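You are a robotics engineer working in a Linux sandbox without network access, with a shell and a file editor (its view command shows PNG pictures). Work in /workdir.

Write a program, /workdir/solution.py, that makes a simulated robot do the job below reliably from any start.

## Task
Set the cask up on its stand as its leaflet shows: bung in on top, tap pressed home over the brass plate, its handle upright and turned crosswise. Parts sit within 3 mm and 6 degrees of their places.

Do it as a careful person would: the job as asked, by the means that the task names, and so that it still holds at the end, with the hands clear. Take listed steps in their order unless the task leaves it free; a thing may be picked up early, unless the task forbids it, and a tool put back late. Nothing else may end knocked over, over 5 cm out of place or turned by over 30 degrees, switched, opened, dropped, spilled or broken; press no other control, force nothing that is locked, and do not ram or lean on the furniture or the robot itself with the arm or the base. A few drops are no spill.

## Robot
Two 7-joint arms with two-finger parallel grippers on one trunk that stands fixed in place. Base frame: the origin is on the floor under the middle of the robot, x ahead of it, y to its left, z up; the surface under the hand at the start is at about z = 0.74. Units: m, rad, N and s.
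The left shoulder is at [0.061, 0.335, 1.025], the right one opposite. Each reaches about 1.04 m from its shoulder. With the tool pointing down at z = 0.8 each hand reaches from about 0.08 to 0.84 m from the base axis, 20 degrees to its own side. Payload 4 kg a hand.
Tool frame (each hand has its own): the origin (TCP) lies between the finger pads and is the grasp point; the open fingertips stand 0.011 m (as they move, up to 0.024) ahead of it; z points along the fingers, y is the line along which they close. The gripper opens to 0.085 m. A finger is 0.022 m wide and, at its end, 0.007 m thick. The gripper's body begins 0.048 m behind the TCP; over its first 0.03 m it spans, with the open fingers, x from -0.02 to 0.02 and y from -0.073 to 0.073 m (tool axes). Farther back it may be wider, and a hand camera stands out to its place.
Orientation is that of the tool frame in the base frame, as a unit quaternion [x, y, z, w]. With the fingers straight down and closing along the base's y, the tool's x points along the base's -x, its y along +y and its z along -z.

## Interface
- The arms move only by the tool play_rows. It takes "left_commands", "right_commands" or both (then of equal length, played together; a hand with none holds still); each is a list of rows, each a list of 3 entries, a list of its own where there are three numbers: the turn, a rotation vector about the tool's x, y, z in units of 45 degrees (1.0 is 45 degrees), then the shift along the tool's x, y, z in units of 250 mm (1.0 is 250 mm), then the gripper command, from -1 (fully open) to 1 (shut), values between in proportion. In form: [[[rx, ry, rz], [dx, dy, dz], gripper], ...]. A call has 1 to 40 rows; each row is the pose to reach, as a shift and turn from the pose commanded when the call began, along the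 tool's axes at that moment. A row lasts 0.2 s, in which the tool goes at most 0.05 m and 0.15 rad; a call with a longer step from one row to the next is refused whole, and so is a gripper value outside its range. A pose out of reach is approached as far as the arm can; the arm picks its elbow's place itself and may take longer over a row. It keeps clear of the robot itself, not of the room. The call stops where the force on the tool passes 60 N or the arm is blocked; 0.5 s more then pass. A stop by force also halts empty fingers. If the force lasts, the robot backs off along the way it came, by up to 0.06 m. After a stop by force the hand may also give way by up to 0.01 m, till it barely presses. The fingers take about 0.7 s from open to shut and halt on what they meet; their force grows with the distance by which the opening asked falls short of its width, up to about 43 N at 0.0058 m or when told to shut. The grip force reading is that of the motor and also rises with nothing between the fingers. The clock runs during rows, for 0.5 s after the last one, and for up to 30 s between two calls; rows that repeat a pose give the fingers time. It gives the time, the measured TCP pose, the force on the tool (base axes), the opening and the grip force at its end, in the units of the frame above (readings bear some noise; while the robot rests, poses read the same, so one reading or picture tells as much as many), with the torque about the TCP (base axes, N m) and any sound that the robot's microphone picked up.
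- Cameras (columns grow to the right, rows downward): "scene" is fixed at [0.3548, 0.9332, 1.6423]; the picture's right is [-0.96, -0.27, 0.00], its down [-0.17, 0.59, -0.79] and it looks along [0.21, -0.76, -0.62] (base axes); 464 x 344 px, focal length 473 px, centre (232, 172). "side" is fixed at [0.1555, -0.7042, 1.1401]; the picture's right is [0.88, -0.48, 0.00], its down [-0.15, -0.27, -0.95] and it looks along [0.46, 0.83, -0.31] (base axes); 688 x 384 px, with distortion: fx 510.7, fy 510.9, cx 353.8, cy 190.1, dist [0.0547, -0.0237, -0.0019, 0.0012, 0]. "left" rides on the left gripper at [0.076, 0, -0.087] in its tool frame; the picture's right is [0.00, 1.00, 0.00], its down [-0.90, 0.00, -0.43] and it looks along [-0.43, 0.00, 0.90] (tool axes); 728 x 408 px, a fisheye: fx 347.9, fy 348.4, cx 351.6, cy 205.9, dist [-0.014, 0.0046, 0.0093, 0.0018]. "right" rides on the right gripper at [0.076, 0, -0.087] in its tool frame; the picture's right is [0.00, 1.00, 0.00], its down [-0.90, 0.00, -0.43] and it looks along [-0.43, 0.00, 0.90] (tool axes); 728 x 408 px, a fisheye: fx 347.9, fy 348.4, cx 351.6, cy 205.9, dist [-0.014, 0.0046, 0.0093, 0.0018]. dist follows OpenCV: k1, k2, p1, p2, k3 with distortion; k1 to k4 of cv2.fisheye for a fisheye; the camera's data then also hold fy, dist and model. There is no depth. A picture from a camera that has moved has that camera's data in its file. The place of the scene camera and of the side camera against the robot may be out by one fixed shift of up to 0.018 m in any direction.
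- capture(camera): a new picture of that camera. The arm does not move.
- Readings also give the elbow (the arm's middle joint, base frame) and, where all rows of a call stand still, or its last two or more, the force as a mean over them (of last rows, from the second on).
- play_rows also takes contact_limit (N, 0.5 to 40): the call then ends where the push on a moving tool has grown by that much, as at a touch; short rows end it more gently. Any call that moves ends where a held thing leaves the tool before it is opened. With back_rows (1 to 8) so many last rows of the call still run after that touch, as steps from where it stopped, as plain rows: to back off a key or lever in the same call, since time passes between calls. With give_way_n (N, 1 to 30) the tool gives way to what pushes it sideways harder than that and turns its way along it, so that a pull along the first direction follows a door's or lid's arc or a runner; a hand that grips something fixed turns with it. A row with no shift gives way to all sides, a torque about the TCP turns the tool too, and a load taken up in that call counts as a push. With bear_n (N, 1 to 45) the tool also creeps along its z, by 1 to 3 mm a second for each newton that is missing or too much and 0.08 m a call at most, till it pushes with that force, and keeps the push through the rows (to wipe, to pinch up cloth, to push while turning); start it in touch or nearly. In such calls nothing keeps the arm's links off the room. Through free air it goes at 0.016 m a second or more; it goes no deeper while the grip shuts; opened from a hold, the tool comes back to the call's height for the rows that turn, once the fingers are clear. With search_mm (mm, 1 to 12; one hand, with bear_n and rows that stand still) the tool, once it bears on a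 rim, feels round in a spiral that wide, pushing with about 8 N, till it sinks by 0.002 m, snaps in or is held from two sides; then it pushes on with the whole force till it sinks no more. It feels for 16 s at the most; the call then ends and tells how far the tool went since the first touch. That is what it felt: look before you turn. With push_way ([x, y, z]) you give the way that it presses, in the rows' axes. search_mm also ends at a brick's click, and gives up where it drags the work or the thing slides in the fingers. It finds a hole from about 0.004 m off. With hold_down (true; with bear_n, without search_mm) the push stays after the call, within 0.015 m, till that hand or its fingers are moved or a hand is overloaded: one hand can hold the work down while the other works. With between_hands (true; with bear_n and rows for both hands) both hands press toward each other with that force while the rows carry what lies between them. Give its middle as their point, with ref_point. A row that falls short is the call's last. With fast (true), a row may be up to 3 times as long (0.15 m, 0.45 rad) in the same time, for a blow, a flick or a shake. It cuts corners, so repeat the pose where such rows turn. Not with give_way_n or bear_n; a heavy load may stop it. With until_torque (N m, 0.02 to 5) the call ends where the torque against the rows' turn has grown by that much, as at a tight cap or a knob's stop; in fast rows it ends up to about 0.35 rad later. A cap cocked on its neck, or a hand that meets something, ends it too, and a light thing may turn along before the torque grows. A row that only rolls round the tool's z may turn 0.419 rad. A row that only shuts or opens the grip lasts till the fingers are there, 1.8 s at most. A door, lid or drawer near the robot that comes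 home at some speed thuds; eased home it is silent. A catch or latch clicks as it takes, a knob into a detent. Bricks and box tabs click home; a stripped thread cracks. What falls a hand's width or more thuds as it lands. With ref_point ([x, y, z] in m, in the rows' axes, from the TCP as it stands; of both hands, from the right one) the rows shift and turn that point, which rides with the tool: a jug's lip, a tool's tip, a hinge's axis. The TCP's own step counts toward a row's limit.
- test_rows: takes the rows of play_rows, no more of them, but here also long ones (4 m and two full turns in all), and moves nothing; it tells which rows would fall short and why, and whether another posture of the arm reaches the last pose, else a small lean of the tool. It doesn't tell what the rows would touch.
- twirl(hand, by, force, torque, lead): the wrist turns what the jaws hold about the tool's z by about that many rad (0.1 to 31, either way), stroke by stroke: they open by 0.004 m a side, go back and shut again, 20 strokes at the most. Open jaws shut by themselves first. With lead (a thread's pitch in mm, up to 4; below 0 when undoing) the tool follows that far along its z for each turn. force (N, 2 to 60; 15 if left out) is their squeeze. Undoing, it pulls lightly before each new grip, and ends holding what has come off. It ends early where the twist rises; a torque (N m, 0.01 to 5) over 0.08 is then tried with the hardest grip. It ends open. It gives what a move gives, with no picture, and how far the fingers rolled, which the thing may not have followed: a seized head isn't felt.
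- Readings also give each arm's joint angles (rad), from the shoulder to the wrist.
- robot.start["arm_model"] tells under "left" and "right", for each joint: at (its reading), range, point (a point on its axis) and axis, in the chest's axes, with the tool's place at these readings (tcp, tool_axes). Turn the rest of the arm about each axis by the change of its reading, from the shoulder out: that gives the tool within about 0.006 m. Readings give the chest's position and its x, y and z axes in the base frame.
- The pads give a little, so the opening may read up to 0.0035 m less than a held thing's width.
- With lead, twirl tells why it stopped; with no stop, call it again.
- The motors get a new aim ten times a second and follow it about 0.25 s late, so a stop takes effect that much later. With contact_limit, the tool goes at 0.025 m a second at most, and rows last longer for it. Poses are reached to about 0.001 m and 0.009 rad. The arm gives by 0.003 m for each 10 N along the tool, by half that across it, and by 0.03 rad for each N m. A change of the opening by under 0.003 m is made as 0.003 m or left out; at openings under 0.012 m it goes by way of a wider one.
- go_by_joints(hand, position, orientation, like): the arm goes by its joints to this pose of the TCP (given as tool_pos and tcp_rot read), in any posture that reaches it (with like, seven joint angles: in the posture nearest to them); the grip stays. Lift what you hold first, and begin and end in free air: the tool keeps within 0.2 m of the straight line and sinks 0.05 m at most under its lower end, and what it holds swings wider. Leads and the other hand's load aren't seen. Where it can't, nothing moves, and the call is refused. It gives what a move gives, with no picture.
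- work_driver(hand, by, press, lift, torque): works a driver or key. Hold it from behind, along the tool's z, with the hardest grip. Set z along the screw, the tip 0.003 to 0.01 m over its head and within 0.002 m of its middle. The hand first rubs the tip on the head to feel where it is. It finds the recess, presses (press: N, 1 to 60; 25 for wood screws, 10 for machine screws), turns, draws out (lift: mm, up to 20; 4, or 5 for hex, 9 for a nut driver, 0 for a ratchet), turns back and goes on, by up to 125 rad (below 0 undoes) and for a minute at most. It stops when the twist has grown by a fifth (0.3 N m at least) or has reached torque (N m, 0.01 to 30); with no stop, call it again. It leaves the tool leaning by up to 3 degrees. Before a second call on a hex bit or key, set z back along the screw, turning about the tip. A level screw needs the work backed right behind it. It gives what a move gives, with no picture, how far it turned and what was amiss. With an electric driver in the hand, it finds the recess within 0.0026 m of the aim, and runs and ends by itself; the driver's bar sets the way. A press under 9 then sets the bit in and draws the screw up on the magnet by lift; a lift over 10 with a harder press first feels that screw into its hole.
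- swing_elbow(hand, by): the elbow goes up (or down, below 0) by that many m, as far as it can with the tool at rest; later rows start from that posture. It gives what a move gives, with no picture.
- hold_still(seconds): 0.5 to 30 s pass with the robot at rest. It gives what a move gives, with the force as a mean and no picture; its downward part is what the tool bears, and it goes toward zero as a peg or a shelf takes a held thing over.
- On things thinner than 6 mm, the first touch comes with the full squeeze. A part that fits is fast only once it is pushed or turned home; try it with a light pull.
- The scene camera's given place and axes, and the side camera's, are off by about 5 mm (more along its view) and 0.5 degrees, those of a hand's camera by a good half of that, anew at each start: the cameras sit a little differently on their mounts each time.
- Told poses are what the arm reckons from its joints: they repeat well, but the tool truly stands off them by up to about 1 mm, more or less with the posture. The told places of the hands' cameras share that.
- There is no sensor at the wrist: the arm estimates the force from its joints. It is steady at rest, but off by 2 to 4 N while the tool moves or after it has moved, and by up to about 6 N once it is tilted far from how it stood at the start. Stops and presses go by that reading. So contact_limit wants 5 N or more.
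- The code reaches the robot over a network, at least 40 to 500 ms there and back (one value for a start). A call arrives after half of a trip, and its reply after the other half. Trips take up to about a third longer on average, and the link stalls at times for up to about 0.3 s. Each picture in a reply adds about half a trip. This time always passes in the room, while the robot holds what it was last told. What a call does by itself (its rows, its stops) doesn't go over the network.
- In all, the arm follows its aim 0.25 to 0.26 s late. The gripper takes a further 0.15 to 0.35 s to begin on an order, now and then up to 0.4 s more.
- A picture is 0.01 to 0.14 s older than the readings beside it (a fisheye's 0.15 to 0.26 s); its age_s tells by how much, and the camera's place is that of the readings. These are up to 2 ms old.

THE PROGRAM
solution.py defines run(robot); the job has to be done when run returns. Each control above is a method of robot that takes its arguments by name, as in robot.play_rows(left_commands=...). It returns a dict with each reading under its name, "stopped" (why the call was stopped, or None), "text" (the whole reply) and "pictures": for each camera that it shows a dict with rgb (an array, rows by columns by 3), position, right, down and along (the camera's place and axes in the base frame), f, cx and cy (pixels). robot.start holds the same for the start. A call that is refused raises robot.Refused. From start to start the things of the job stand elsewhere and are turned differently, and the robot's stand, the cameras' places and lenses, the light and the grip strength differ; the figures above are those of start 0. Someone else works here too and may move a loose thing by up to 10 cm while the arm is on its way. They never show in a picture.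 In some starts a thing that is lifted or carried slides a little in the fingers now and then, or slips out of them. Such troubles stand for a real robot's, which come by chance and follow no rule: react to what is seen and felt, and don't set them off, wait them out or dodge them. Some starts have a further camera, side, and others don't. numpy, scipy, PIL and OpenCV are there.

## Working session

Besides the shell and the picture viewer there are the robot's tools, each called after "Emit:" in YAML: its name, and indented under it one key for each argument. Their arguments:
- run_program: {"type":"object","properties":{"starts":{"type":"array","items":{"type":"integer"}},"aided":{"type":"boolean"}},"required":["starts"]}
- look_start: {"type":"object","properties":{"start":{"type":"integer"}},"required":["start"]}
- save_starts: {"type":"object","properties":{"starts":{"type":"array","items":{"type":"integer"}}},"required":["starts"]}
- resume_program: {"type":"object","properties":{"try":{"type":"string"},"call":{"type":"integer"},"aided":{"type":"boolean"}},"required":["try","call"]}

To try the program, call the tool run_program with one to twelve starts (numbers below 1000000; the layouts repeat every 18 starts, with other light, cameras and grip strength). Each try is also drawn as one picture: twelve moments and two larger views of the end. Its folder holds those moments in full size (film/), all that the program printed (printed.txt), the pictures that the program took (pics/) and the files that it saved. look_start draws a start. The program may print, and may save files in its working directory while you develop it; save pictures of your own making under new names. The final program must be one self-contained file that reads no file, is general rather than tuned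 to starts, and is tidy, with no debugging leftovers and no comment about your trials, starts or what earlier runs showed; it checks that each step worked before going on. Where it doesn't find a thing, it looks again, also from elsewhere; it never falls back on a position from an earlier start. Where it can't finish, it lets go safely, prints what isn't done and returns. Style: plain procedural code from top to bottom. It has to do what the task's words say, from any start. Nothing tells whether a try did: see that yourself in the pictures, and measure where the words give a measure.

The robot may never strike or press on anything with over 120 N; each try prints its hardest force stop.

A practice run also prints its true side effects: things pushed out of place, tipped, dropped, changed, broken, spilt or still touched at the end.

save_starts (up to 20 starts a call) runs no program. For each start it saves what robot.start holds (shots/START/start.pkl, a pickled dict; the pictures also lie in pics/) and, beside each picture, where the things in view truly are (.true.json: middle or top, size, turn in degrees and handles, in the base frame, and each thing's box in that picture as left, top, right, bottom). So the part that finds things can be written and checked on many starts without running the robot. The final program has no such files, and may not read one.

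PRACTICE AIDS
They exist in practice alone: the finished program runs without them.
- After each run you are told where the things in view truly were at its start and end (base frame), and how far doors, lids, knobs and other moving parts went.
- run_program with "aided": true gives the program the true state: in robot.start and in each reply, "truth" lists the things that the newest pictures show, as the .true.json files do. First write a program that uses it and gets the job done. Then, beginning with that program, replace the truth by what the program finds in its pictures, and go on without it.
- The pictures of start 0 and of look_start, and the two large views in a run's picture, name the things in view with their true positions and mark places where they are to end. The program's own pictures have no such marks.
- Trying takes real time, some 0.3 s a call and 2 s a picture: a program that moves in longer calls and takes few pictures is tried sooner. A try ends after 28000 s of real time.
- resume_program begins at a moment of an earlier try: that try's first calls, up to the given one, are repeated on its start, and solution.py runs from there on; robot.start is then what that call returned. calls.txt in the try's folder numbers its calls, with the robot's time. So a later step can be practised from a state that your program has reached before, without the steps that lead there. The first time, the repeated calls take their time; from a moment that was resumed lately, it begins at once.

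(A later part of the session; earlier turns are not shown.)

```bash
cd /workdir && cat src/d_search.py src/e_motion.py src/f_room.py
```

```text
# ---------------------------------------------------------------- searching

UPRIGHT, ON_BACK, ON_SIDE, UPENDED = np.eye(4), turn(Y, -90), turn(X, 90), turn(X, 180)
# the ways in which a part can lie: orientation, the height of its origin, the span of distinct yaws
RESTS = {
    'board': [(UPRIGHT, 0.005, 20)],
    'leaflet': [(UPRIGHT, 0.0, 50)],
    'plinth': [(UPRIGHT, 0.019, 90)],
    'cask': [(UPRIGHT, 0.0534, 180)],
    'cradle': [(UPRIGHT, 0.031, 180), (ON_SIDE, 0.05, 360), (ON_BACK, 0.006, 360), (UPENDED, 0.031, 180)],
    'tap': [(UPRIGHT, 0.011, 360), (ON_SIDE, 0.011, 360), (ON_BACK, 0.029, 180)],
    'handle': [(UPRIGHT, 0.025, 180), (ON_BACK, 0.006, 360), (turn(X, 66), 0.0135, 360), (ON_SIDE, 0.018, 360),
               (UPENDED, 0.025, 180)],
    'bung': [(UPRIGHT, 0.015, 1), (ON_BACK, 0.016, 360), (turn(Y, -63), 0.0146, 360), (UPENDED, 0.015, 1)],
}


def ground(points):
    """The height of the table, board or plinth under points."""
    height = np.full(points.shape[:-1], TABLE)
    for name, half in (('board', (0.165, 0.385, 0.005)), ('plinth', (0.105, 0.07, 0.009))):
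        if name in world:
            local = apply(inverse(world[name]), points)
            height[(np.abs(local[..., :2]) < half[:2]).all(-1)] += 2 * half[2]
    return height


def prepare(view):
    """Adds to a view what searching needs: edge strength and direction, busy spots, the board's green."""
    if 'green' in view:
        return
    image = cv2.GaussianBlur(view['image'], (0, 0), 0.6)
    dx, dy = (cv2.Sobel(image, -1, *order) / 8 for order in ((1, 0), (0, 1)))
    xx, yy, xy = (dx * dx).sum(2), (dy * dy).sum(2), (dx * dy).sum(2)
    strength = np.clip((np.sqrt(xx + yy) / (image.mean(2) + 40) - 0.012) / 0.04, 0, 1)
    angle = np.arctan2(2 * xy, xx - yy) / 2
    total, cosine, sine = (cv2.blur(strength * part, (61, 61)) for part in (1, np.cos(2 * angle), np.sin(2 * angle)))
    colours = view['image'][::6, ::6].reshape(-1, 3) + 10
    colours = colours[(colours[:, 1] > min(70, colours[:, 1].mean())) & (colours[:, 1] < 262)]
    warmth = colours[:, 0] / colours[:, 1]
    view.update(strength=strength, angle=angle, busy=total - np.hypot(cosine, sine) > 0.03,
                green=np.median(colours[warmth <= np.percentile(warmth, 15)], 0))


def edge_maps(view, spread):
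    """For eight directions, how near each pixel is to an edge that faces that way."""
    if ('edges', spread) not in view:
        disc = cv2.getStructuringElement(cv2.MORPH_ELLIPSE, (2 * spread - 1,) * 2)
        maps = [view['strength'] * np.cos(view['angle'] - k * np.pi / 8) ** 10 for k in range(8)]
        maps = np.stack([cv2.blur(cv2.dilate(one, disc), (3, 3)) for one in maps])
        view['edges', spread] = (100 * (maps - 0.4 * np.roll(maps, 4, 0))).astype(np.int8)
    return view['edges', spread]


def might_be(view, name, points):
    """Whether the picture shows that part's kind of wood at points, judged against the green board."""
    prepare(view)
    column, row = np.clip(project(view, points).round().astype(int), 0, np.array(view['busy'].shape[::-1]) - 1).T
    red, green, _ = np.log((view['image'][row, column] + 10) / view['green']).T
    if kind(name) in ('board', 'leaflet'):
        return np.ones(len(points), bool)
    dark = (red - green > 0.12) & (green < 0.2)
    wood = dark if kind(name) in ('plinth', 'cradle', 'handle') else (red - green > 0.06) | (green > 0.2)
    return wood & (view['busy'][row, column] | (SIZE[kind(name)] > 0.07))


def score_places(view, name, orientation, places, step):
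    """How well the part's outline meets the picture's edges at each of some neighbouring places."""
    middle, eye = places.mean(0), camera(view)[:3, 3]
    pose = placed(orientation, middle)
    points, tangents = outline(name, apply(inverse(pose), eye))
    every = 1 + len(points) // 70
    points, tangents = apply(pose, points[::every]), tangents[::every] @ pose[:3, :3].T
    total = len(points)
    if SIZE[kind(name)] > 0.1:
        free = in_sight(view, points, name)
        points, tangents = points[free], tangents[free]
    if len(points) < 10:
        return 0
    pixels, normals = normals_at(view, points, tangents)
    slopes = np.stack([project(view, points + 0.01 * a) - project(view, points - 0.01 * a) for a in (X, Y, Z)])
    pixels = (pixels + np.tensordot((places - middle) / 0.02, slopes, 1)).round().astype(int)
    spread = int(np.clip(0.55 * step * view['focal'][0] / np.linalg.norm(eye - middle) + 1, 2, 6))
    maps = edge_maps(view, spread)
    facing = np.round(np.arctan2(normals[:, 1], normals[:, 0]) * 8 / np.pi).astype(int) % 8
    inside = (pixels >= 0).all(-1) & (pixels < maps.shape[:0:-1]).all(-1)
    pixels *= inside[..., None]
    return (maps[facing, pixels[..., 1], pixels[..., 0]] * inside).sum(1, dtype=float) / (100 * max(len(points), total / 2))


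def candidates(views, name, rest, low, high):
    """The most promising poses of a part lying in one way within a rectangle, best first."""
    orientation, height, span = rest
    step = float(np.clip(SIZE[kind(name)] / 11, 0.003, 0.008))
    grid = np.stack(np.meshgrid(np.arange(low[0], high[0], step), np.arange(low[1], high[1], step), [0.0]), -1)
    places = grid.reshape(-1, 3)
    small = SIZE[kind(name)] < 0.1
    places[:, 2] = height + (ground(places) if small else TABLE)
    wood = np.array([might_be(view, name, places) for view in views])
    framed = np.array([in_frame(view, project(view, places)) for view in views])
    keep = (wood & framed).sum(0) > 0.4 * framed.sum(0)
    places, wood, seen = places[keep], wood[:, keep], framed[:, keep]
    if small and len(places):
        seen = np.array([in_sight(view, places, name) for view in views])
    keep = (wood & seen).sum(0) > 0.7 * seen.sum(0)
    places, seen = places[keep], seen[:, keep]
    count = int(np.ceil(np.radians(span) * SIZE[kind(name)] / (2 * step)))
    turns = [turn(Z, span * ((k + 0.5) / count - 0.5)) @ orientation for k in range(count)]
    scores = np.zeros((count, len(places)))
    tiles = np.unique(places[:, :2] // (16 * step), axis=0, return_inverse=True)[1].ravel()
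    for tile in np.unique(tiles):
        here = np.flatnonzero(tiles == tile)
        away = vec(*[np.linalg.norm(camera(view)[:3, 3] - places[here[0]]) for view in views])
        best = np.argsort(-seen[:, here].mean(1) / away)[:4]
        for view, visible in zip([views[i] for i in best], seen[best][:, here]):
            if visible.any():
                for k in range(count):
                    scores[k, here] += visible * score_places(view, name, turns[k], places[here], step)
        scores[:, here] /= seen[best][:, here].sum(0) + 0.3
    found = []
    while len(found) < 5 and scores.size and scores.max() > 0.15:
        k, best = np.unravel_index(scores.argmax(), scores.shape)
        found.append((scores[k, best], placed(turns[k], places[best])))
        alike = np.abs(np.arange(count) - k) <= count // 8 + 1
        scores[np.ix_(alike, np.linalg.norm(places - places[best], axis=1) < 0.012)] = 0
    return found


def overlap(name):
    """How deep a part, as it stands in world, reaches into another."""
    points = apply(world[name], EDGES[kind(name)][:, :3])
    return -min([distance(other, apply(inverse(pose), points)).min()
                 for other, pose in world.items() if other != name] + [0])


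def search(views, name, low, high, enough=0.75, askew=False):
    """Looks for a part within a rectangle of the table. Sets its pose and returns the fit's support, or 0.

    With askew, it may also lie propped against something.
    """
    before = world.pop(name, None)
    best, best_pose = 0.5, None
    groups = [[rest] for rest in RESTS[kind(name)]]
    if askew and name != 'cask':
        groups += [[(turn(axis, angle) @ orientation, height + 0.003, 360) for axis in (X, Y) for angle in (20, -20)]
                   for orientation, height, _ in RESTS[kind(name)]]
    for group in groups if views else ():
        found = [one for rest in group for one in candidates(views, name, rest, low, high)]
        found = sorted(found, key=lambda one: -one[0])[:8]
        for score, world[name] in found:
            if score > 0.7 * found[0][0]:
                support = fit(views, {name: loose(5, 0.3, 0.3, 8)}, (6, 4, 3, 2))[name] if len(group) == 1 else 0
                if support < enough:
                    support = fit(views, {name: loose(4, 3, 8, 8)}, (6, 4, 3, 2, 2))[name] - 0.03
                support *= min(1, points_shown(views, name) / 90)
                if support > best and overlap(name) < 0.004:
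                    best, best_pose = support, world[name]
        world.pop(name, None)
        if best > enough:
            break
    if best_pose is not None or before is not None:
        world[name] = before if best_pose is None else best_pose
    return best if best_pose is not None else 0


def find_roll(views):
    """Rolls the cask's pose till its bung hole lies on the dark spot, or out of sight. Returns whether it did."""
    spots = vec(*[(x, 0, 0.055) for x in (0, 0.005, -0.005, 0.016, -0.016)], (0, 0.006, 0.0547), (0, -0.006, 0.0547))
    shades = {}
    for angle in range(-180, 180, 3):
        pose = world['cask'] @ turn(X, angle)
        points, seen = apply(pose, spots), []
        for view in views:
            facing = unit(camera(view)[:3, 3] - points[0]) @ pose[:3, 2] > 0.3
            if facing and in_sight(view, points, 'cask').all():
                column, row = project(view, points).round().astype(int).T
                red = view['image'][row, column, 0]
                seen.append(red[[0, 1, 2, 5, 6]].mean() / (red[3:5].min() + 1))
        if seen:
            shades[angle] = np.mean(seen)
    dark = [a for a in shades if shades[a] < min(0.65, min(shades.values()) + 0.08)]
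    change = min(dark, key=lambda a: abs(a - np.median(dark)), default=0)
    if all(angle in shades for angle in range(-12, 13, 3)) and min(shades.values()) > 0.8:
        change = np.median(list(shades)) + 180
    if abs(change) <= (3 if 0 in shades else 24):
        return False
    world['cask'] = world['cask'] @ turn(X, change)
    return True


def refit(views, name, freedom, enough=0.55):
    """Corrects a part's pose from pictures. Returns False, changing nothing, if it is not there."""
    before, results = world[name], []
    for spans in ((5, 3, 2, 2), (14, 10, 6, 4, 2, 2)):
        world[name] = before
        support = fit(views, {name: freedom}, spans)[name]
        if name == 'cask' and support > 0.4 and 'bung' not in done and find_roll(views):
            support = fit(views, {name: freedom}, (4, 3, 2, 2))[name]
        results.append((support - 0.02 * len(results), world[name]))
        if support > 0.85:
            break
    support, pose = max(results, key=lambda result: result[0])
    world[name] = pose if support > enough else before
    return support > enough


# ---------------------------------------------------------------- moving

class Trouble(Exception):
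    """A step did not go as it should."""


def note(reply):
    """Takes over a reply's readings; held parts ride with their hand."""
    now.update(reply)
    if 'out of reach' in reply['text']:
        now['stopped'] = now['stopped'] or 'a pose is out of reach'
    if 'tap' in world and 'snap' in reply['text']:
        snapped.add('tap')
    for hand, (name, grasp, _) in held.items():
        world[name] = tool(hand) @ grasp


def tool(hand):
    pose = shift(bias[hand] + now[hand + '_tool_pos'])
    pose[:3, :3] = Rotation.from_quat(now[hand + '_tcp_rot']).as_matrix()
    return pose


def force(hand):
    return vec(*now[hand + '_wrist_force'])


def width(hand):
    return now[hand + '_width']


def shoulder(hand):
    return vec(0.06, 0.335 * SIDE[hand], 1.025)


def wrist_yaw(hand, poses):
    """The yaw of tool poses, counted within the range of that wrist."""
    yaw = np.degrees(np.arctan2(-poses[..., 1, 0] - poses[..., 0, 1], poses[..., 1, 1] - poses[..., 0, 0]))
    return (yaw - 115 * SIDE[hand] + 180) % 360 + 115 * SIDE[hand] - 180


def wrist_angles(hand, pose):
    """A tool pose's yaw, and its lean as a rotation vector."""
    yaw = wrist_yaw(hand, pose)
    return yaw, Rotation.from_matrix((pose @ DOWN @ turn(Z, -yaw))[:3, :3]).as_rotvec()


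def between(hand, a, b, share):
    (yaw_a, lean_a), (yaw_b, lean_b) = wrist_angles(hand, a), wrist_angles(hand, b)
    upright = placed(turn(Z, yaw_a + share * (yaw_b - yaw_a)) @ DOWN, a[:3, 3])
    return nudged(upright, np.r_[share * (b[:3, 3] - a[:3, 3]), lean_a + share * (lean_b - lean_a)])


def stretch(hand, a, b, pace):
    """How many rows it takes from a to b, at pace m a row."""
    (yaw_a, lean_a), (yaw_b, lean_b) = wrist_angles(hand, a), wrist_angles(hand, b)
    angle = np.radians(abs(yaw_b - yaw_a)) + np.linalg.norm(lean_b - lean_a)
    return int(np.ceil(max(apart(a, b)[0] / pace, angle / min(0.14, 7 * pace)) - 1e-6))


def as_rows(start, poses, opening):
    twists = [difference(np.eye(4), inverse(start) @ pose) for pose in poses]
    jaws = float(np.clip(1 - 2 * opening / WIDE, -1, 1))
    return [[(t[3:] / (np.pi / 4)).tolist(), (t[:3] / 0.25).tolist(), jaws] for t in twists]


def drive(ways, pace=0.04, rest=0):
    """Takes each hand's aim through its list of poses, both in step. Returns whether nothing stopped it."""
    rows = {hand: [] for hand in ways}
    for leg in range(max(map(len, ways.values()))):
        ends = {hand: (([aim[hand]] + way)[leg], way[leg]) for hand, way in ways.items()}
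        count = max(stretch(hand, a, b, pace) for hand, (a, b) in ends.items())
        for hand, (a, b) in ends.items():
            rows[hand] += [between(hand, a, b, (k + 1) / count) for k in range(count)]
    rows = {hand: poses + ways[hand][-1:] * max(rest, not poses) for hand, poses in rows.items()}
    for first in range(0, max(map(len, rows.values())), 40):
        note(robot.play_rows(**{hand + '_commands': as_rows(aim[hand], poses[first:first + 40], asked[hand])
                                for hand, poses in rows.items()}))
        if now['stopped']:
            aim.update({hand: tool(hand) for hand in SIDE})
            return False
        aim.update({hand: poses[first:first + 40][-1] for hand, poses in rows.items()})
    return True


def lost_touch():
    """Whether the last stop came from a hand that holds no part and only lost touch with something."""
    return any('(%s hand): the held thing' % hand in now['stopped'] for hand in SIDE if hand not in held)


def move(hand, *poses, pace=0.04):
    """Moves a hand through free air and checks that it arrives."""
    if not (drive({hand: list(poses)}, pace) or lost_touch() and drive({hand: list(poses)}, pace)):
        raise Trouble('the %s arm was stopped: %s' % (hand, now['stopped']))
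    off, angle = apart(tool(hand), poses[-1])
    if off > 0.006 or angle > 4:
        raise Trouble('the %s hand did not reach its pose' % hand)


def settle(hand, pose, within=0.0003, tries=4):
    """Corrects a hand's aim till the hand is measured at the pose."""
    for _ in range(tries):
        off, angle = apart(tool(hand), pose)
        if off < within and angle < 600 * within:
            break
        if not drive({hand: [nudged(aim[hand], difference(tool(hand), pose))]}, pace=0.005):
            raise Trouble('the %s arm was stopped: %s' % (hand, now['stopped']))


def jaws(hand, opening):
    asked[hand] = opening
    drive({hand: [aim[hand]]}, rest=4)


def reachable(hand, poses):
    """Whether the arm can follow these poses from where it is."""
    legs = [(a, b, stretch(hand, a, b, 0.04)) for a, b in zip([aim[hand]] + poses, poses)]
    share, rows = min(1, (39 - len(legs)) / (1 + sum(count for _, _, count in legs))), []
    for a, b, count in legs:
        rows += [between(hand, a, b, part) for part in np.linspace(0, 1, 2 + int(share * count))[1:]]
    try:
        reply = robot.test_rows(**{hand + '_commands': as_rows(aim[hand], rows, asked[hand])})
    except robot.Refused:
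        return False
    return 'fall short' not in reply['text']


def look(hand):
    note(robot.hold_still(seconds=0.5))
    picture = robot.capture(camera=hand)['pictures'][hand]
    return make_view(hand, picture, {h: (shift(-bias[h]) @ tool(h), width(h)) for h in SIDE})


def viewpoint(target, yaw, lean, away):
    """The tool pose from which its camera sees the target in the upper middle of the picture."""
    pose = turn(Z, yaw) @ turn(Y, -lean) @ DOWN
    return placed(pose, target - apply(pose, vec(0.076, 0, -0.087) + away * vec(-0.33, 0, 0.944)))


def arm_axes(hand, angles):
    """For these joint angles: a point on each joint's axis, the axes, and the TCP (about the chest)."""
    model, pose, points, axes = robot.start['arm_model'][hand], np.eye(4), [], []
    for point, axis, change in zip(np.array(model['point']), unit(np.array(model['axis'])), angles - model['at']):
        points.append(apply(pose, point))
        axes.append(pose[:3, :3] @ axis)
        pose = pose @ shift(point) @ turn(axis, np.degrees(change)) @ shift(-point)
    return np.array(points), np.array(axes), apply(pose, vec(*model['tcp']))


def swings(hand, push):
    """For the heights to which the elbow can swing: the load of that push on the wrist's weak joints, and the rise."""
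    low, high = np.array(robot.start['arm_model'][hand]['range']).T
    start = vec(*now[hand + '_joint angles'])
    height = arm_axes(hand, start)[0][3, 2]
    for sense in (1, -1):
        angles = start
        for _ in range(120):
            points, axes, tcp = arm_axes(hand, angles)
            margin = min(*(angles - low), *(high - angles))
            if margin < -0.03 or points[3, 2] < -0.05:
                break
            speeds = np.cross(axes, tcp - points)
            torques = speeds @ push + np.cross(axes, (tcp + points[5]) / 2 - points) @ (-12 * Z)
            yield max(7.5, *np.abs(torques[4:6])) + 10 * max(0, 0.2 - margin), points[3, 2] - height
            swing = np.linalg.svd(np.c_[speeds, axes].T)[2][-1]
            rate = swing[:3] @ np.cross(axes[:3], points[3] - points[:3])[:, 2]
            angles = angles + 0.02 * sense * np.sign(rate) * swing


def brace(hand, push):
    """Swings the elbow to where the wrist's two weak joints share that push best. Returns their load (N m)."""
    for _ in range(2):
        _, rise = min(swings(hand, push), key=lambda swing: swing[0] + abs(swing[1]))
        if abs(rise) > 0.004:
            note(robot.swing_elbow(hand=hand, by=float(rise)))
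    return next(swings(hand, push), (np.inf,))[0]


# ---------------------------------------------------------------- keeping clear

@cache
def hand_points(millimetres):
    """Points on the surface of a hand with that opening."""
    points = []
    for middle, half in hand_boxes(millimetres / 1000):
        step = 0.005 if max(half) < 0.02 else 0.016
        lattice = np.stack(np.meshgrid(*[np.linspace(-1, 1, 2 + int(2 * h / step)) for h in half]), -1).reshape(-1, 3)
        points.append(middle + lattice[np.abs(lattice).max(1) > 0.999] * half)
    return np.vstack(points)


def gaps(pose, opening, ignore=(), load=None):
    """The room between a hand at this pose (with a load: its name and grasp) and each thing."""
    points = hand_points(round(opening * 1000))
    if load:
        points = np.vstack([points, apply(load[1], EDGES[kind(load[0])][:, :3])])
    points = apply(pose, points)
    room = {'table': points[:, 2].min() - TABLE}
    for name, place in world.items():
        if name not in ignore:
            near = points[points[:, 2] < 0.81] if name in ('board', 'plinth') else points
            if SIZE[kind(name)] < 0.1:
                near = points[np.linalg.norm(points - place[:3, 3], axis=1) < SIZE[kind(name)] + 0.03]
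            room[name] = distance(name, apply(inverse(place), near)).min() if len(near) else 0.03
    return room


def tightness(*rooms):
    """A cost for passing close to things; infinite where the hand would touch one."""
    least = [min(room.get(name, 1) for room in rooms) for name in set().union(*rooms)]
    return np.inf if min(least) < 0.001 else sum(3 * max(0, 1 - gap / 0.007) ** 2 for gap in least)


def room_for(hand, pose):
    """The least room between a hand at this pose, with what it holds, and the things or the other hand."""
    load = held.get(hand)
    opening = width(hand) if load else max(width(hand), asked[hand])
    room = list(gaps(pose, opening, load[:1] if load else (), load).values())
    if apart(pose, tool(other(hand)))[0] < 0.35:
        points = apply(inverse(tool(other(hand))) @ pose, hand_points(round(opening * 1000)))
        room += [box_distance(points, *solid).min() for solid in hand_boxes(width(other(hand)))]
    return min(room)


def drawn_in(hand, pose, reach=0.71):
    """The pose, moved level toward the shoulder if the wrist would be beyond that reach."""
    arm = apply(pose, -0.31 * Z) - shoulder(hand)
    inward = max(0, np.linalg.norm(arm[:2]) - np.sqrt(max(0, reach ** 2 - arm[2] ** 2)))
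    return shift(*(-inward * unit(arm[:2])), 0) @ pose


def ascent(hand, pose, height):
    """Two poses that lead from a pose up to that height: straight up, then inward where the arm is too short."""
    arm = apply(pose, -0.31 * Z) - shoulder(hand)
    reach, rise = max(0.72, np.linalg.norm(arm)), max(0, height - pose[2, 3])
    straight = np.clip(np.sqrt(max(0, reach ** 2 - arm[:2] @ arm[:2])) - arm[2], 0, rise)
    return [shift(0, 0, straight) @ pose, drawn_in(hand, shift(0, 0, rise) @ pose, reach)]


def route(hand, start, end):
    """The lowest way from start to end that rises, crosses clear of everything and comes down."""
    top = max(start[2, 3], end[2, 3])
    for height in np.arange(top, max(top, 1.0) + 0.01, 0.02):
        up, down = ascent(hand, start, height), ascent(hand, end, height)[::-1]
        count = 1 + stretch(hand, up[1], down[0], 0.025)
        if all(room_for(hand, between(hand, up[1], down[0], k / count)) > 0.014 for k in range(count + 1)):
            break
    return up + down + [end]


def travel(hand, end, pace=0.04):
    """Takes a hand over the parts to a pose, by another posture of the arm if need be."""
    way = route(hand, aim[hand], end)
    if not reachable(hand, way):
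        park(hand)
        way = route(hand, aim[hand], end)
        if not reachable(hand, way):
            raise Trouble('the %s hand cannot get where it is needed' % hand)
    move(hand, *way, pace=pace)


def park(hand):
    """Takes a hand out of the way, and its arm into the posture from which it has the most freedom."""
    pose = shift(0.45, 0.05 + 0.38 * SIDE[hand], 1.06) @ turn(Z, 70 * SIDE[hand]) @ DOWN
    for _ in range(6):
        if apart(aim[hand], pose)[0] < 0.01 or drive({hand: route(hand, aim[hand], pose)}):
            break
        if 'out of reach' not in now['stopped'] and not lost_touch():
            raise Trouble('the %s arm was stopped: %s' % (hand, now['stopped']))
        if tool(hand)[2, 3] > 0.98:
            break
        drive({hand: [placed(between(hand, aim[hand], pose, 0.15), aim[hand][:3, 3])]})
    astray = apart(aim[hand], pose)[0] > 0.01 or np.abs(now[hand + '_joint angles'] - POSTURE).max() > 0.45
    if astray and tool(hand)[2, 3] > 0.98:
        with suppress(robot.Refused):
            note(robot.go_by_joints(hand=hand, position=(pose[:3, 3] - bias[hand]).tolist(), like=POSTURE.tolist(),
                                    orientation=Rotation.from_matrix(pose[:3, :3]).as_quat().tolist()))
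            aim[hand] = tool(hand) if now['stopped'] else pose
    if apart(tool(hand), pose)[0] > 0.02:
        raise Trouble('the %s hand cannot get out of the way' % hand)


def other(hand):
    return 'left' if hand == 'right' else 'right'
```

```bash
cd /workdir && cat src/g_find.py src/h_grasp.py
```

```text
# ---------------------------------------------------------------- looking round

def look_at(hand, target, yaw, lean, away):
    """A list with one picture of the target, or an empty one if the hand cannot get there."""
    pose = viewpoint(target, yaw, lean, away)
    while room_for(hand, pose) < 0.025 and pose[2, 3] < 1.1:
        pose = shift(0, 0, 0.02) @ pose
    way = route(hand, aim[hand], pose)
    if not reachable(hand, way):
        return []
    park(other(hand))
    move(hand, *way)
    return [look(hand)]


def look_round(target, away):
    """Pictures of a spot from three sides, as far as the arms reach."""
    nearer = next(iter(held), 'right' if target[1] < world['board'][1, 3] + 0.1 else 'left')
    views = []
    for hand in (nearer, other(nearer)):
        for yaw, lean in sorted(((15, 5), (95, 0), (175, -15)),
                                key=lambda v: abs(v[0] - abs(wrist_yaw(hand, aim[hand])))):
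            views += look_at(hand, target, yaw * SIDE[hand], lean, away)
        if len(views) > 1:
            break
    return views


def on_board(x, y, z=0.015):
    return apply(world['board'], vec(x, y, z))


def find(name, views=(), near=None):
    """Finds a part: in the given pictures, then in new ones near its last place, then all over the table."""
    spots = [on_board(x, y) for x, y in ((0, -0.26), (0, 0.26), (0, 0), (0.15, -0.42), (0.15, 0.42))]
    if near is not None:
        spots = [near] + sorted(spots, key=lambda spot: np.linalg.norm(spot - near))
    best = 0, world.get(name)
    for spot in spots:
        views = list(views) or look_round(vec(*spot[:2], 0.77), 0.32)
        support = search(views, name, spot - (0.24, 0.17, 0), spot + (0.24, 0.17, 0))
        if support < 0.72 and spot is near:
            support = search(views, name, spot - 0.06, spot + 0.06, askew=True) or support
        if 0 < support < 0.72:
            middle = world[name][:3, 3]
            views = look_round(middle, 0.22)
            support = search(views, name, middle - 0.025, middle + 0.025, askew=True)
        if support > best[0]:
            best = support, world[name]
        if support > 0.72:
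            if name == 'cask':
                refit(views, name, loose(3, 1, 5, 3))
            return
        views = ()
    if best[1] is not None:
        world[name] = best[1]
    if best[0] < 0.6:
        raise Trouble('the %s is nowhere to be seen' % name)


def find_board():
    """Finds the board with the plinth on it, from above."""
    for x, height in ((0.37, 1.09), (0.3, 1.12), (0.45, 1.1)):
        drive({hand: [shift(x, 0.05 + 0.19 * side, height) @ turn(Z, 8 * side) @ DOWN]
               for hand, side in SIDE.items()})
        views = [look(hand) for hand in SIDE]
        if search(views, 'plinth', (0.25, -0.25), (0.75, 0.35), 0.5):
            middle = world['plinth'][:3, 3]
            if search(views, 'board', middle - 0.02, middle + 0.02, 0.5) or search(views, 'board', middle - 0.12, middle + 0.12, 0.5):
                return views
    raise Trouble('the board and the plinth are nowhere to be seen')


def calibrate(hand, views):
    """Corrects a hand camera's mount from its pictures of the plinth and the board."""
    own = [view for view in views if view['hand'] == hand]
    for name, height in (('board', 0.005), ('plinth', 0.019)):
        world[name] = shift(*world[name][:2, 3], TABLE + height) @ turn(Z, heading(world[name]))
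    fit(own, {'plinth': loose(5, 0, 0, 2), 'board': loose(5, 0.3, 0, 2)}, (12, 9, 6, 4, 3, 2, 2), calibrate=hand)


def survey():
    """Calibrates both hand cameras and finds every part."""
    views = find_board()
    for hand, x, y, yaw, lean, away in (
            ('left', 0.06, 0.1, 10, 20, 0.42), ('left', 0, 0.04, 90, 0, 0.3), ('left', 0, 0.04, 170, -10, 0.3),
            ('right', 0.06, -0.16, -10, 20, 0.4), ('right', 0.02, -0.22, -90, 0, 0.33),
            ('right', 0.06, -0.22, -180, -15, 0.33), ('right', 0, 0, -170, -10, 0.26),
            ('right', 0, 0, -90, 0, 0.26), ('right', 0, 0, -10, 0, 0.26)):
        views += look_at(hand, on_board(x, y), yaw, lean, away)
    calibrate('left', views)
    by_left = world['plinth']
    calibrate('right', views)
    bias['left'] = world['plinth'][:3, 3] - by_left[:3, 3]
    aim['left'] = shift(bias['left']) @ aim['left']
    if search(views, 'leaflet', on_board(0.18, -0.25), on_board(0.36, 0.25), 0.6) < 0.6:
        world['leaflet'] = world['board'] @ shift(0.22, 0, -0.005)
    usual = {'cask': (0, 0.22), 'first cradle': (0.105, -0.2), 'second cradle': (0.03, -0.2), 'tap': (-0.089, -0.16)}
    missing = [name for name, place in usual.items()
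               if search(views, name, on_board(*place) - 0.012, on_board(*place) + 0.012) < 0.7]
    for name in missing:
        world.pop(name, None)
    for name in missing + ['bung', 'handle']:
        if search(views, name, on_board(-0.2, -0.42), on_board(0.2, 0.42)) < 0.72:
            doubted.add(name)
    if 'cask' in world:
        refit(views, 'cask', loose(3, 1, 5, 3))


# ---------------------------------------------------------------- taking a part

# where the pads can take a part: the closing axis, the point between them and the width there
GRIPS = {
    'cradle': [(X, (0, 0, -0.006), 0.012), (Z, (0, 0, -0.011), 0.04)],
    'tap': [(Y, (-0.018, 0, 0), 0.022), (Z, (-0.018, 0, 0), 0.022), (X, (0, 0, 0), 0.058)],
    'handle': [(Y, (0, 0, 0.0162), 0.0355), (X, (0, 0, 0.0162), 0.0126)],
    'bung': [(turn(Z, angle)[:3, 0], (0, 0, 0.0063), 0.032) for angle in range(0, 180, 15)],
}


def awkwardness(hand, poses):
    """A cost for holding the hand in each of these poses; infinite beyond the arm's range."""
    fingers = poses[..., :3, 2]
    arm = poses[..., :3, 3] - 0.31 * fingers - shoulder(hand)
    length = np.linalg.norm(arm, axis=-1)
    cosine = np.clip((length ** 2 + 0.314 ** 2 - 0.421 ** 2) / (2 * 0.314 * length), -1, 1)[..., None]
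    forearm = cosine * unit(arm) + np.sqrt(1 - cosine ** 2) * unit(unit(arm) * unit(arm)[..., 2:] - Z)
    bend, lean = (np.degrees(np.arccos(np.clip((fingers * way).sum(-1), -1, 1))) for way in (forearm, -Z))
    yaw = wrist_yaw(hand, poses) * SIDE[hand]
    cost = ((lean / 30) ** 2 + np.maximum(0, np.abs(yaw - 100) - 85) / 40 + np.maximum(0, bend - 85) / 10
            + 4 * np.maximum(0, SIDE[hand] * (0.2 - poses[..., 1, 3])) + 40 * np.maximum(0, length - 0.68))
    return np.where((lean < 62) & (yaw > -25) & (yaw < 245) & (bend < 112) & (length < 0.73), cost, np.inf)


@cache
def grip_frames(name):
    """The ways to point a hand at a part: tool axes at the point between the pads, and the width there."""
    frames, spans = [], []
    for axis, middle, span in GRIPS[kind(name)]:
        for closing in (axis, -axis):
            for angle in np.add.outer((0, 90, 180, 270), (0, 10, 20, 30, 45, 60, 70, 80)).ravel():
                fingers = apply(turn(closing, angle), X if axis[2] else Z)
                frames.append(shift(middle))
                frames[-1][:3, :3] = np.c_[np.cross(closing, fingers), closing, fingers]
                spans.append(span)
    return np.array(frames), spans


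def snugness(pose, opening, ignore=()):
    """The tightness of a hand's way in to a pose, along its fingers."""
    return tightness(*[gaps(pose @ shift(0, 0, -back), opening, ignore) for back in (0, 0.015, 0.035)])


def remaining_effort(name, pose):
    """A cost for having to take a part from that pose to its place."""
    frames, spans = grip_frames(name)
    starts, ends = pose @ frames, np.array([seat(name) @ twin for twin in TWINS[kind(name)]])[:, None] @ frames
    costs = np.min([awkwardness(hand, starts) + awkwardness(hand, ends).min(0) for hand in SIDE], 0)
    costs[np.abs(starts[:, 2, 1]) > 0.3] = np.inf
    for index in np.argsort(costs)[:6]:
        hold = starts[index] @ shift(0, 0, -finger_reach(spans[index]))
        if costs[index] < 9 and snugness(hold, spans[index] + 0.008, [name, 'board']) < np.inf:
            return costs[index]
    return min(9, costs.min() + 3)


def grip_options(name, frame, span):
    """The clear ways to take a part along a grip frame: cost, tool pose in the part's frame, opening."""
    options = []
    for depth in (0.009, 0.006, 0.003):
        for aside in (0, 0.004, -0.004, 0.0075, -0.0075) if kind(name) != 'bung' else (0,):
            hold = frame @ shift(aside, 0, depth - finger_reach(span))
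            for margin in (0.008, 0.004):
                cost = snugness(world[name] @ hold, span + 2 * margin)
                if cost < np.inf:
                    options.append((cost + 150 * (0.009 - depth) + 60 * abs(aside), hold, span + 2 * margin))
                if cost < 0.5:
                    break
    return options


def choose_grasp(name, goals, best_yaw=None):
    """The best grasp that takes a part to one of the goals: hand, grasp, width, opening, goal; or None.

    With best_yaw the goals are its place; without, it is to be taken up again from there.
    """
    (frames, spans), options, queue = grip_frames(name), {}, []
    ends = np.array(goals)[:, None] @ frames
    later = vec(*[remaining_effort(name, goal) if best_yaw is None else 0 for goal in goals])[:, None]
    for hand in SIDE:
        costs = awkwardness(hand, world[name] @ frames) + awkwardness(hand, ends) + later
        costs += 0.4 * setbacks.count(due()) * chance.random(costs.shape)
        if best_yaw is not None:
            costs += np.abs(wrist_yaw(hand, ends) * SIDE[hand] - best_yaw) / 50
        queue += [(costs[k, index], chance.random(), hand, index, goals[k], None)
                  for k, index in np.argwhere(np.isfinite(costs))]
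    heapq.heapify(queue)
    tests = 0
    while queue and tests < 30 and len(options) < 120:
        cost, _, hand, index, goal, option = heapq.heappop(queue)
        frame, span = frames[index], spans[index]
        if option is None:
            if index not in options:
                options[index] = grip_options(name, frame, span)
            best = np.inf
            for candidate in sorted(options[index], key=lambda o: o[0]):
                if candidate[0] < best:
                    total = candidate[0] + snugness(goal @ candidate[1], span + 0.008, [name])
                    if total < best:
                        best, option = total, candidate
            if option is not None:
                heapq.heappush(queue, (cost + best, chance.random(), hand, index, goal, option))
        else:
            tests += 1
            _, hold, opening = option
            way = [pose @ hold @ shift(0, 0, -back) for pose in (world[name], goal) for back in (0.06, 0, 0.06)]
            if reachable(hand, way[:2] + [shift(0, 0, 0.06) @ way[1]] + way[3:]):
                return hand, inverse(hold), span, opening, goal
    return None


def confirm(views, name, freedom):
    """Corrects a part's pose from pictures, or reports that it is no longer where they should show it."""
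    if not refit(views, name, freedom) and points_shown(views, name) > 20:
        doubted.add(name)
        raise Trouble('the %s is not where it was' % name)


def check_neighbours(view, name):
    """Makes sure that the other loose parts in the picture have stayed where they were."""
    for neighbour in STEPS:
        near = np.linalg.norm(world[neighbour][:3, 3] - world[name][:3, 3]) < 0.2
        if near and neighbour != name and neighbour not in done:
            if points_shown([view], neighbour) > 40:
                before = world[neighbour]
                if not refit([view], neighbour, loose(2, 0.3, 0.3, 3), 0.35):
                    doubted.add(neighbour)
                    raise Trouble('the %s is not where it was' % neighbour)
                world[neighbour] = before


def pick(name, hand, grasp, span, opening):
    """Takes hold of a part as planned."""
    planned = world[name]
    park(other(hand))
    asked[hand] = opening
    travel(hand, planned @ inverse(grasp) @ shift(0, 0, -0.05))
    views = [look(hand)]
    confirm(views, name, loose(3, 0.5, 1, 4))
    check_neighbours(views[0], name)
    target = world[name] @ inverse(grasp)
    if apart(planned, world[name])[0] > 0.008 or snugness(target, opening) == np.inf:
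        raise Trouble('the %s stands a little otherwise than planned' % name)
    move(hand, target @ shift(0, 0, -0.035), target, pace=0.015)
    views.append(look(hand))
    confirm(views, name, loose(1, 1, 0.5, 2))
    settle(hand, world[name] @ inverse(grasp), 0.0005)
    slack = difference(grasp, inverse(tool(hand)) @ world[name])
    jaws(hand, 0)
    if abs(width(hand) - span) > 0.004:
        doubted.add(name)
        raise Trouble('the fingers did not close on the %s' % name)
    held[hand] = name, nudged(grasp, slack * (1, 0, 1, 0, 1, 0)), span


def lift(hand):
    move(hand, shift(0, 0, 0.035) @ aim[hand], pace=0.01)


def check_grip(hand, views):
    """Measures how the held part sits between the pads, from pictures taken as the hand now stands."""
    name, _, span = held[hand]
    expected, axes = world[name], block_diag(*[tool(hand)[:3, :3]] * 2)
    firm = np.diag([0.0004, 0.0003, 0.0004, 0.004, 0.012, 0.004])
    slack = np.diag([0.0005 if len(views) == 1 else 0.003, 0.0004, 0.003, 0.006, 0.06, 0.006])
    best = fit(views, {name: axes @ firm}, (3, 2, 2))[name] + (0.1 if len(views) == 1 else -0.05), world[name]
    for x, z, angle in product((0, -0.005, 0.005), (0, 0.004, 0.008, -0.004), (0, -0.2, 0.2)):
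        if best[0] > 0.86:
            break
        world[name] = nudged(expected, axes @ vec(x, 0, z, 0, angle, 0))
        support = fit(views, {name: axes @ slack}, (8, 5, 3, 2, 2))[name] - 0.02 * np.count_nonzero((x, z, angle))
        best = max(best, (support, world[name]), key=lambda result: result[0])
    world[name] = best[1] if best[0] > 0.5 else expected
    held[hand] = name, inverse(tool(hand)) @ world[name], span


def let_go(hand):
    """Opens the fingers a little and draws the hand back along them. Returns a picture from there."""
    span = held.pop(hand)[2]
    jaws(hand, span + 0.009)
    move(hand, tool(hand) @ shift(0, 0, -0.015), pace=0.008)
    move(hand, aim[hand] @ shift(0, 0, -0.035), pace=0.02)
    return look(hand)


def advance(hand, way, length, lag=0.004):
    """Feels the hand along a way in short steps, till it lags behind its aim. Returns how far it went."""
    start, start_aim = tool(hand)[:3, 3], aim[hand]
    for sent in np.linspace(0, length, 1 + int(np.ceil(length / 0.004)))[1:]:
        if not drive({hand: [shift(sent * way) @ start_aim]}, pace=0.002):
            raise Trouble('the %s arm was stopped: %s' % (hand, now['stopped']))
        gone = (tool(hand)[:3, 3] - start) @ way
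        if sent - gone > lag:
            break
    return gone


def free_spot(name):
    """A roomy place on the board, not far from the part."""
    grid = np.stack(np.meshgrid(np.arange(-0.11, 0.12, 0.01), np.arange(-0.33, 0.34, 0.01), [0.012]), -1).reshape(-1, 3)
    spots = apply(world['board'], grid)
    room = np.min([box_distance(grid, *fixture) for fixture in FIXTURES]
                  + [distance(thing, apply(inverse(pose), spots)) - 0.02 * (thing in ('plinth', 'cask'))
                     for thing, pose in world.items() if thing not in (name, 'board')], 0)
    away = np.linalg.norm(spots - world[name][:3, 3], axis=1) + np.abs(spots[:, 0] - 0.5)
    return spots[np.argmax(np.minimum(room, SIZE[kind(name)] + 0.03) - 0.04 * away)] - 0.007 * Z


def resting_poses(name, rest):
    """The poses in which a part can lie in that way on a free spot."""
    spot = free_spot(name) + rest[1] * Z
    return [placed(turn(Z, yaw) @ rest[0] @ twin, spot) for yaw in range(0, 360, 30) for twin in TWINS[kind(name)][:2]]


def put_down(hand, goal):
    """Sets the held part down in that pose."""
    name = held[hand][0]
    travel(hand, shift(0, 0, 0.03) @ goal @ inverse(held[hand][1]), pace=0.025)
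    check_grip(hand, [look(hand)])
    above = shift(0, 0, 0.005) @ goal @ inverse(held[hand][1])
    move(hand, above, pace=0.01)
    settle(hand, above, 0.0006)
    advance(hand, -Z, 0.012, 0.002)
    confirm([let_go(hand)], name, loose(3, 0.5, 2, 4))


def put_away(hand):
    """Sets the held part down on a free spot, in the handiest way that its grasp allows."""
    name, grasp, _ = held[hand]
    for rest in RESTS[kind(name)]:
        goals = resting_poses(name, rest)
        costs = [awkwardness(hand, goal @ inverse(grasp)) for goal in goals]
        for index in np.argsort(costs)[:12]:
            pose = goals[index] @ inverse(grasp)
            if costs[index] + snugness(pose, width(hand) + 0.008, [name]) < np.inf:
                if reachable(hand, route(hand, aim[hand], pose)):
                    put_down(hand, goals[index])
                    return
    raise Trouble('there is no place to put the %s down' % name)


def set_aside(name):
    """Moves a part to a free spot, as nearly upright as one grasp allows; or else the part that hems it in."""
    neighbours = sorted((np.linalg.norm(world[part][:3, 3] - world[name][:3, 3]), part)
                        for part in STEPS if part not in done and part != 'cask')
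    for part in [part for away, part in neighbours if away < 0.1]:
        rests = RESTS[kind(part)]
        if part == 'handle' and world[part][2, 2] < 0.9:    # it stands badly on its stem, so laying it flat comes first
            rests = rests[1::-1] + rests[2:]
        for rest in rests:
            plan = choose_grasp(part, resting_poses(part, rest))
            if plan:
                setbacks.append(due())
                pick(part, *plan[:4])
                lift(plan[0])
                put_down(plan[0], plan[4])
                return
    doubted.add(name)
    raise Trouble('there is no way to take the %s' % name)
```

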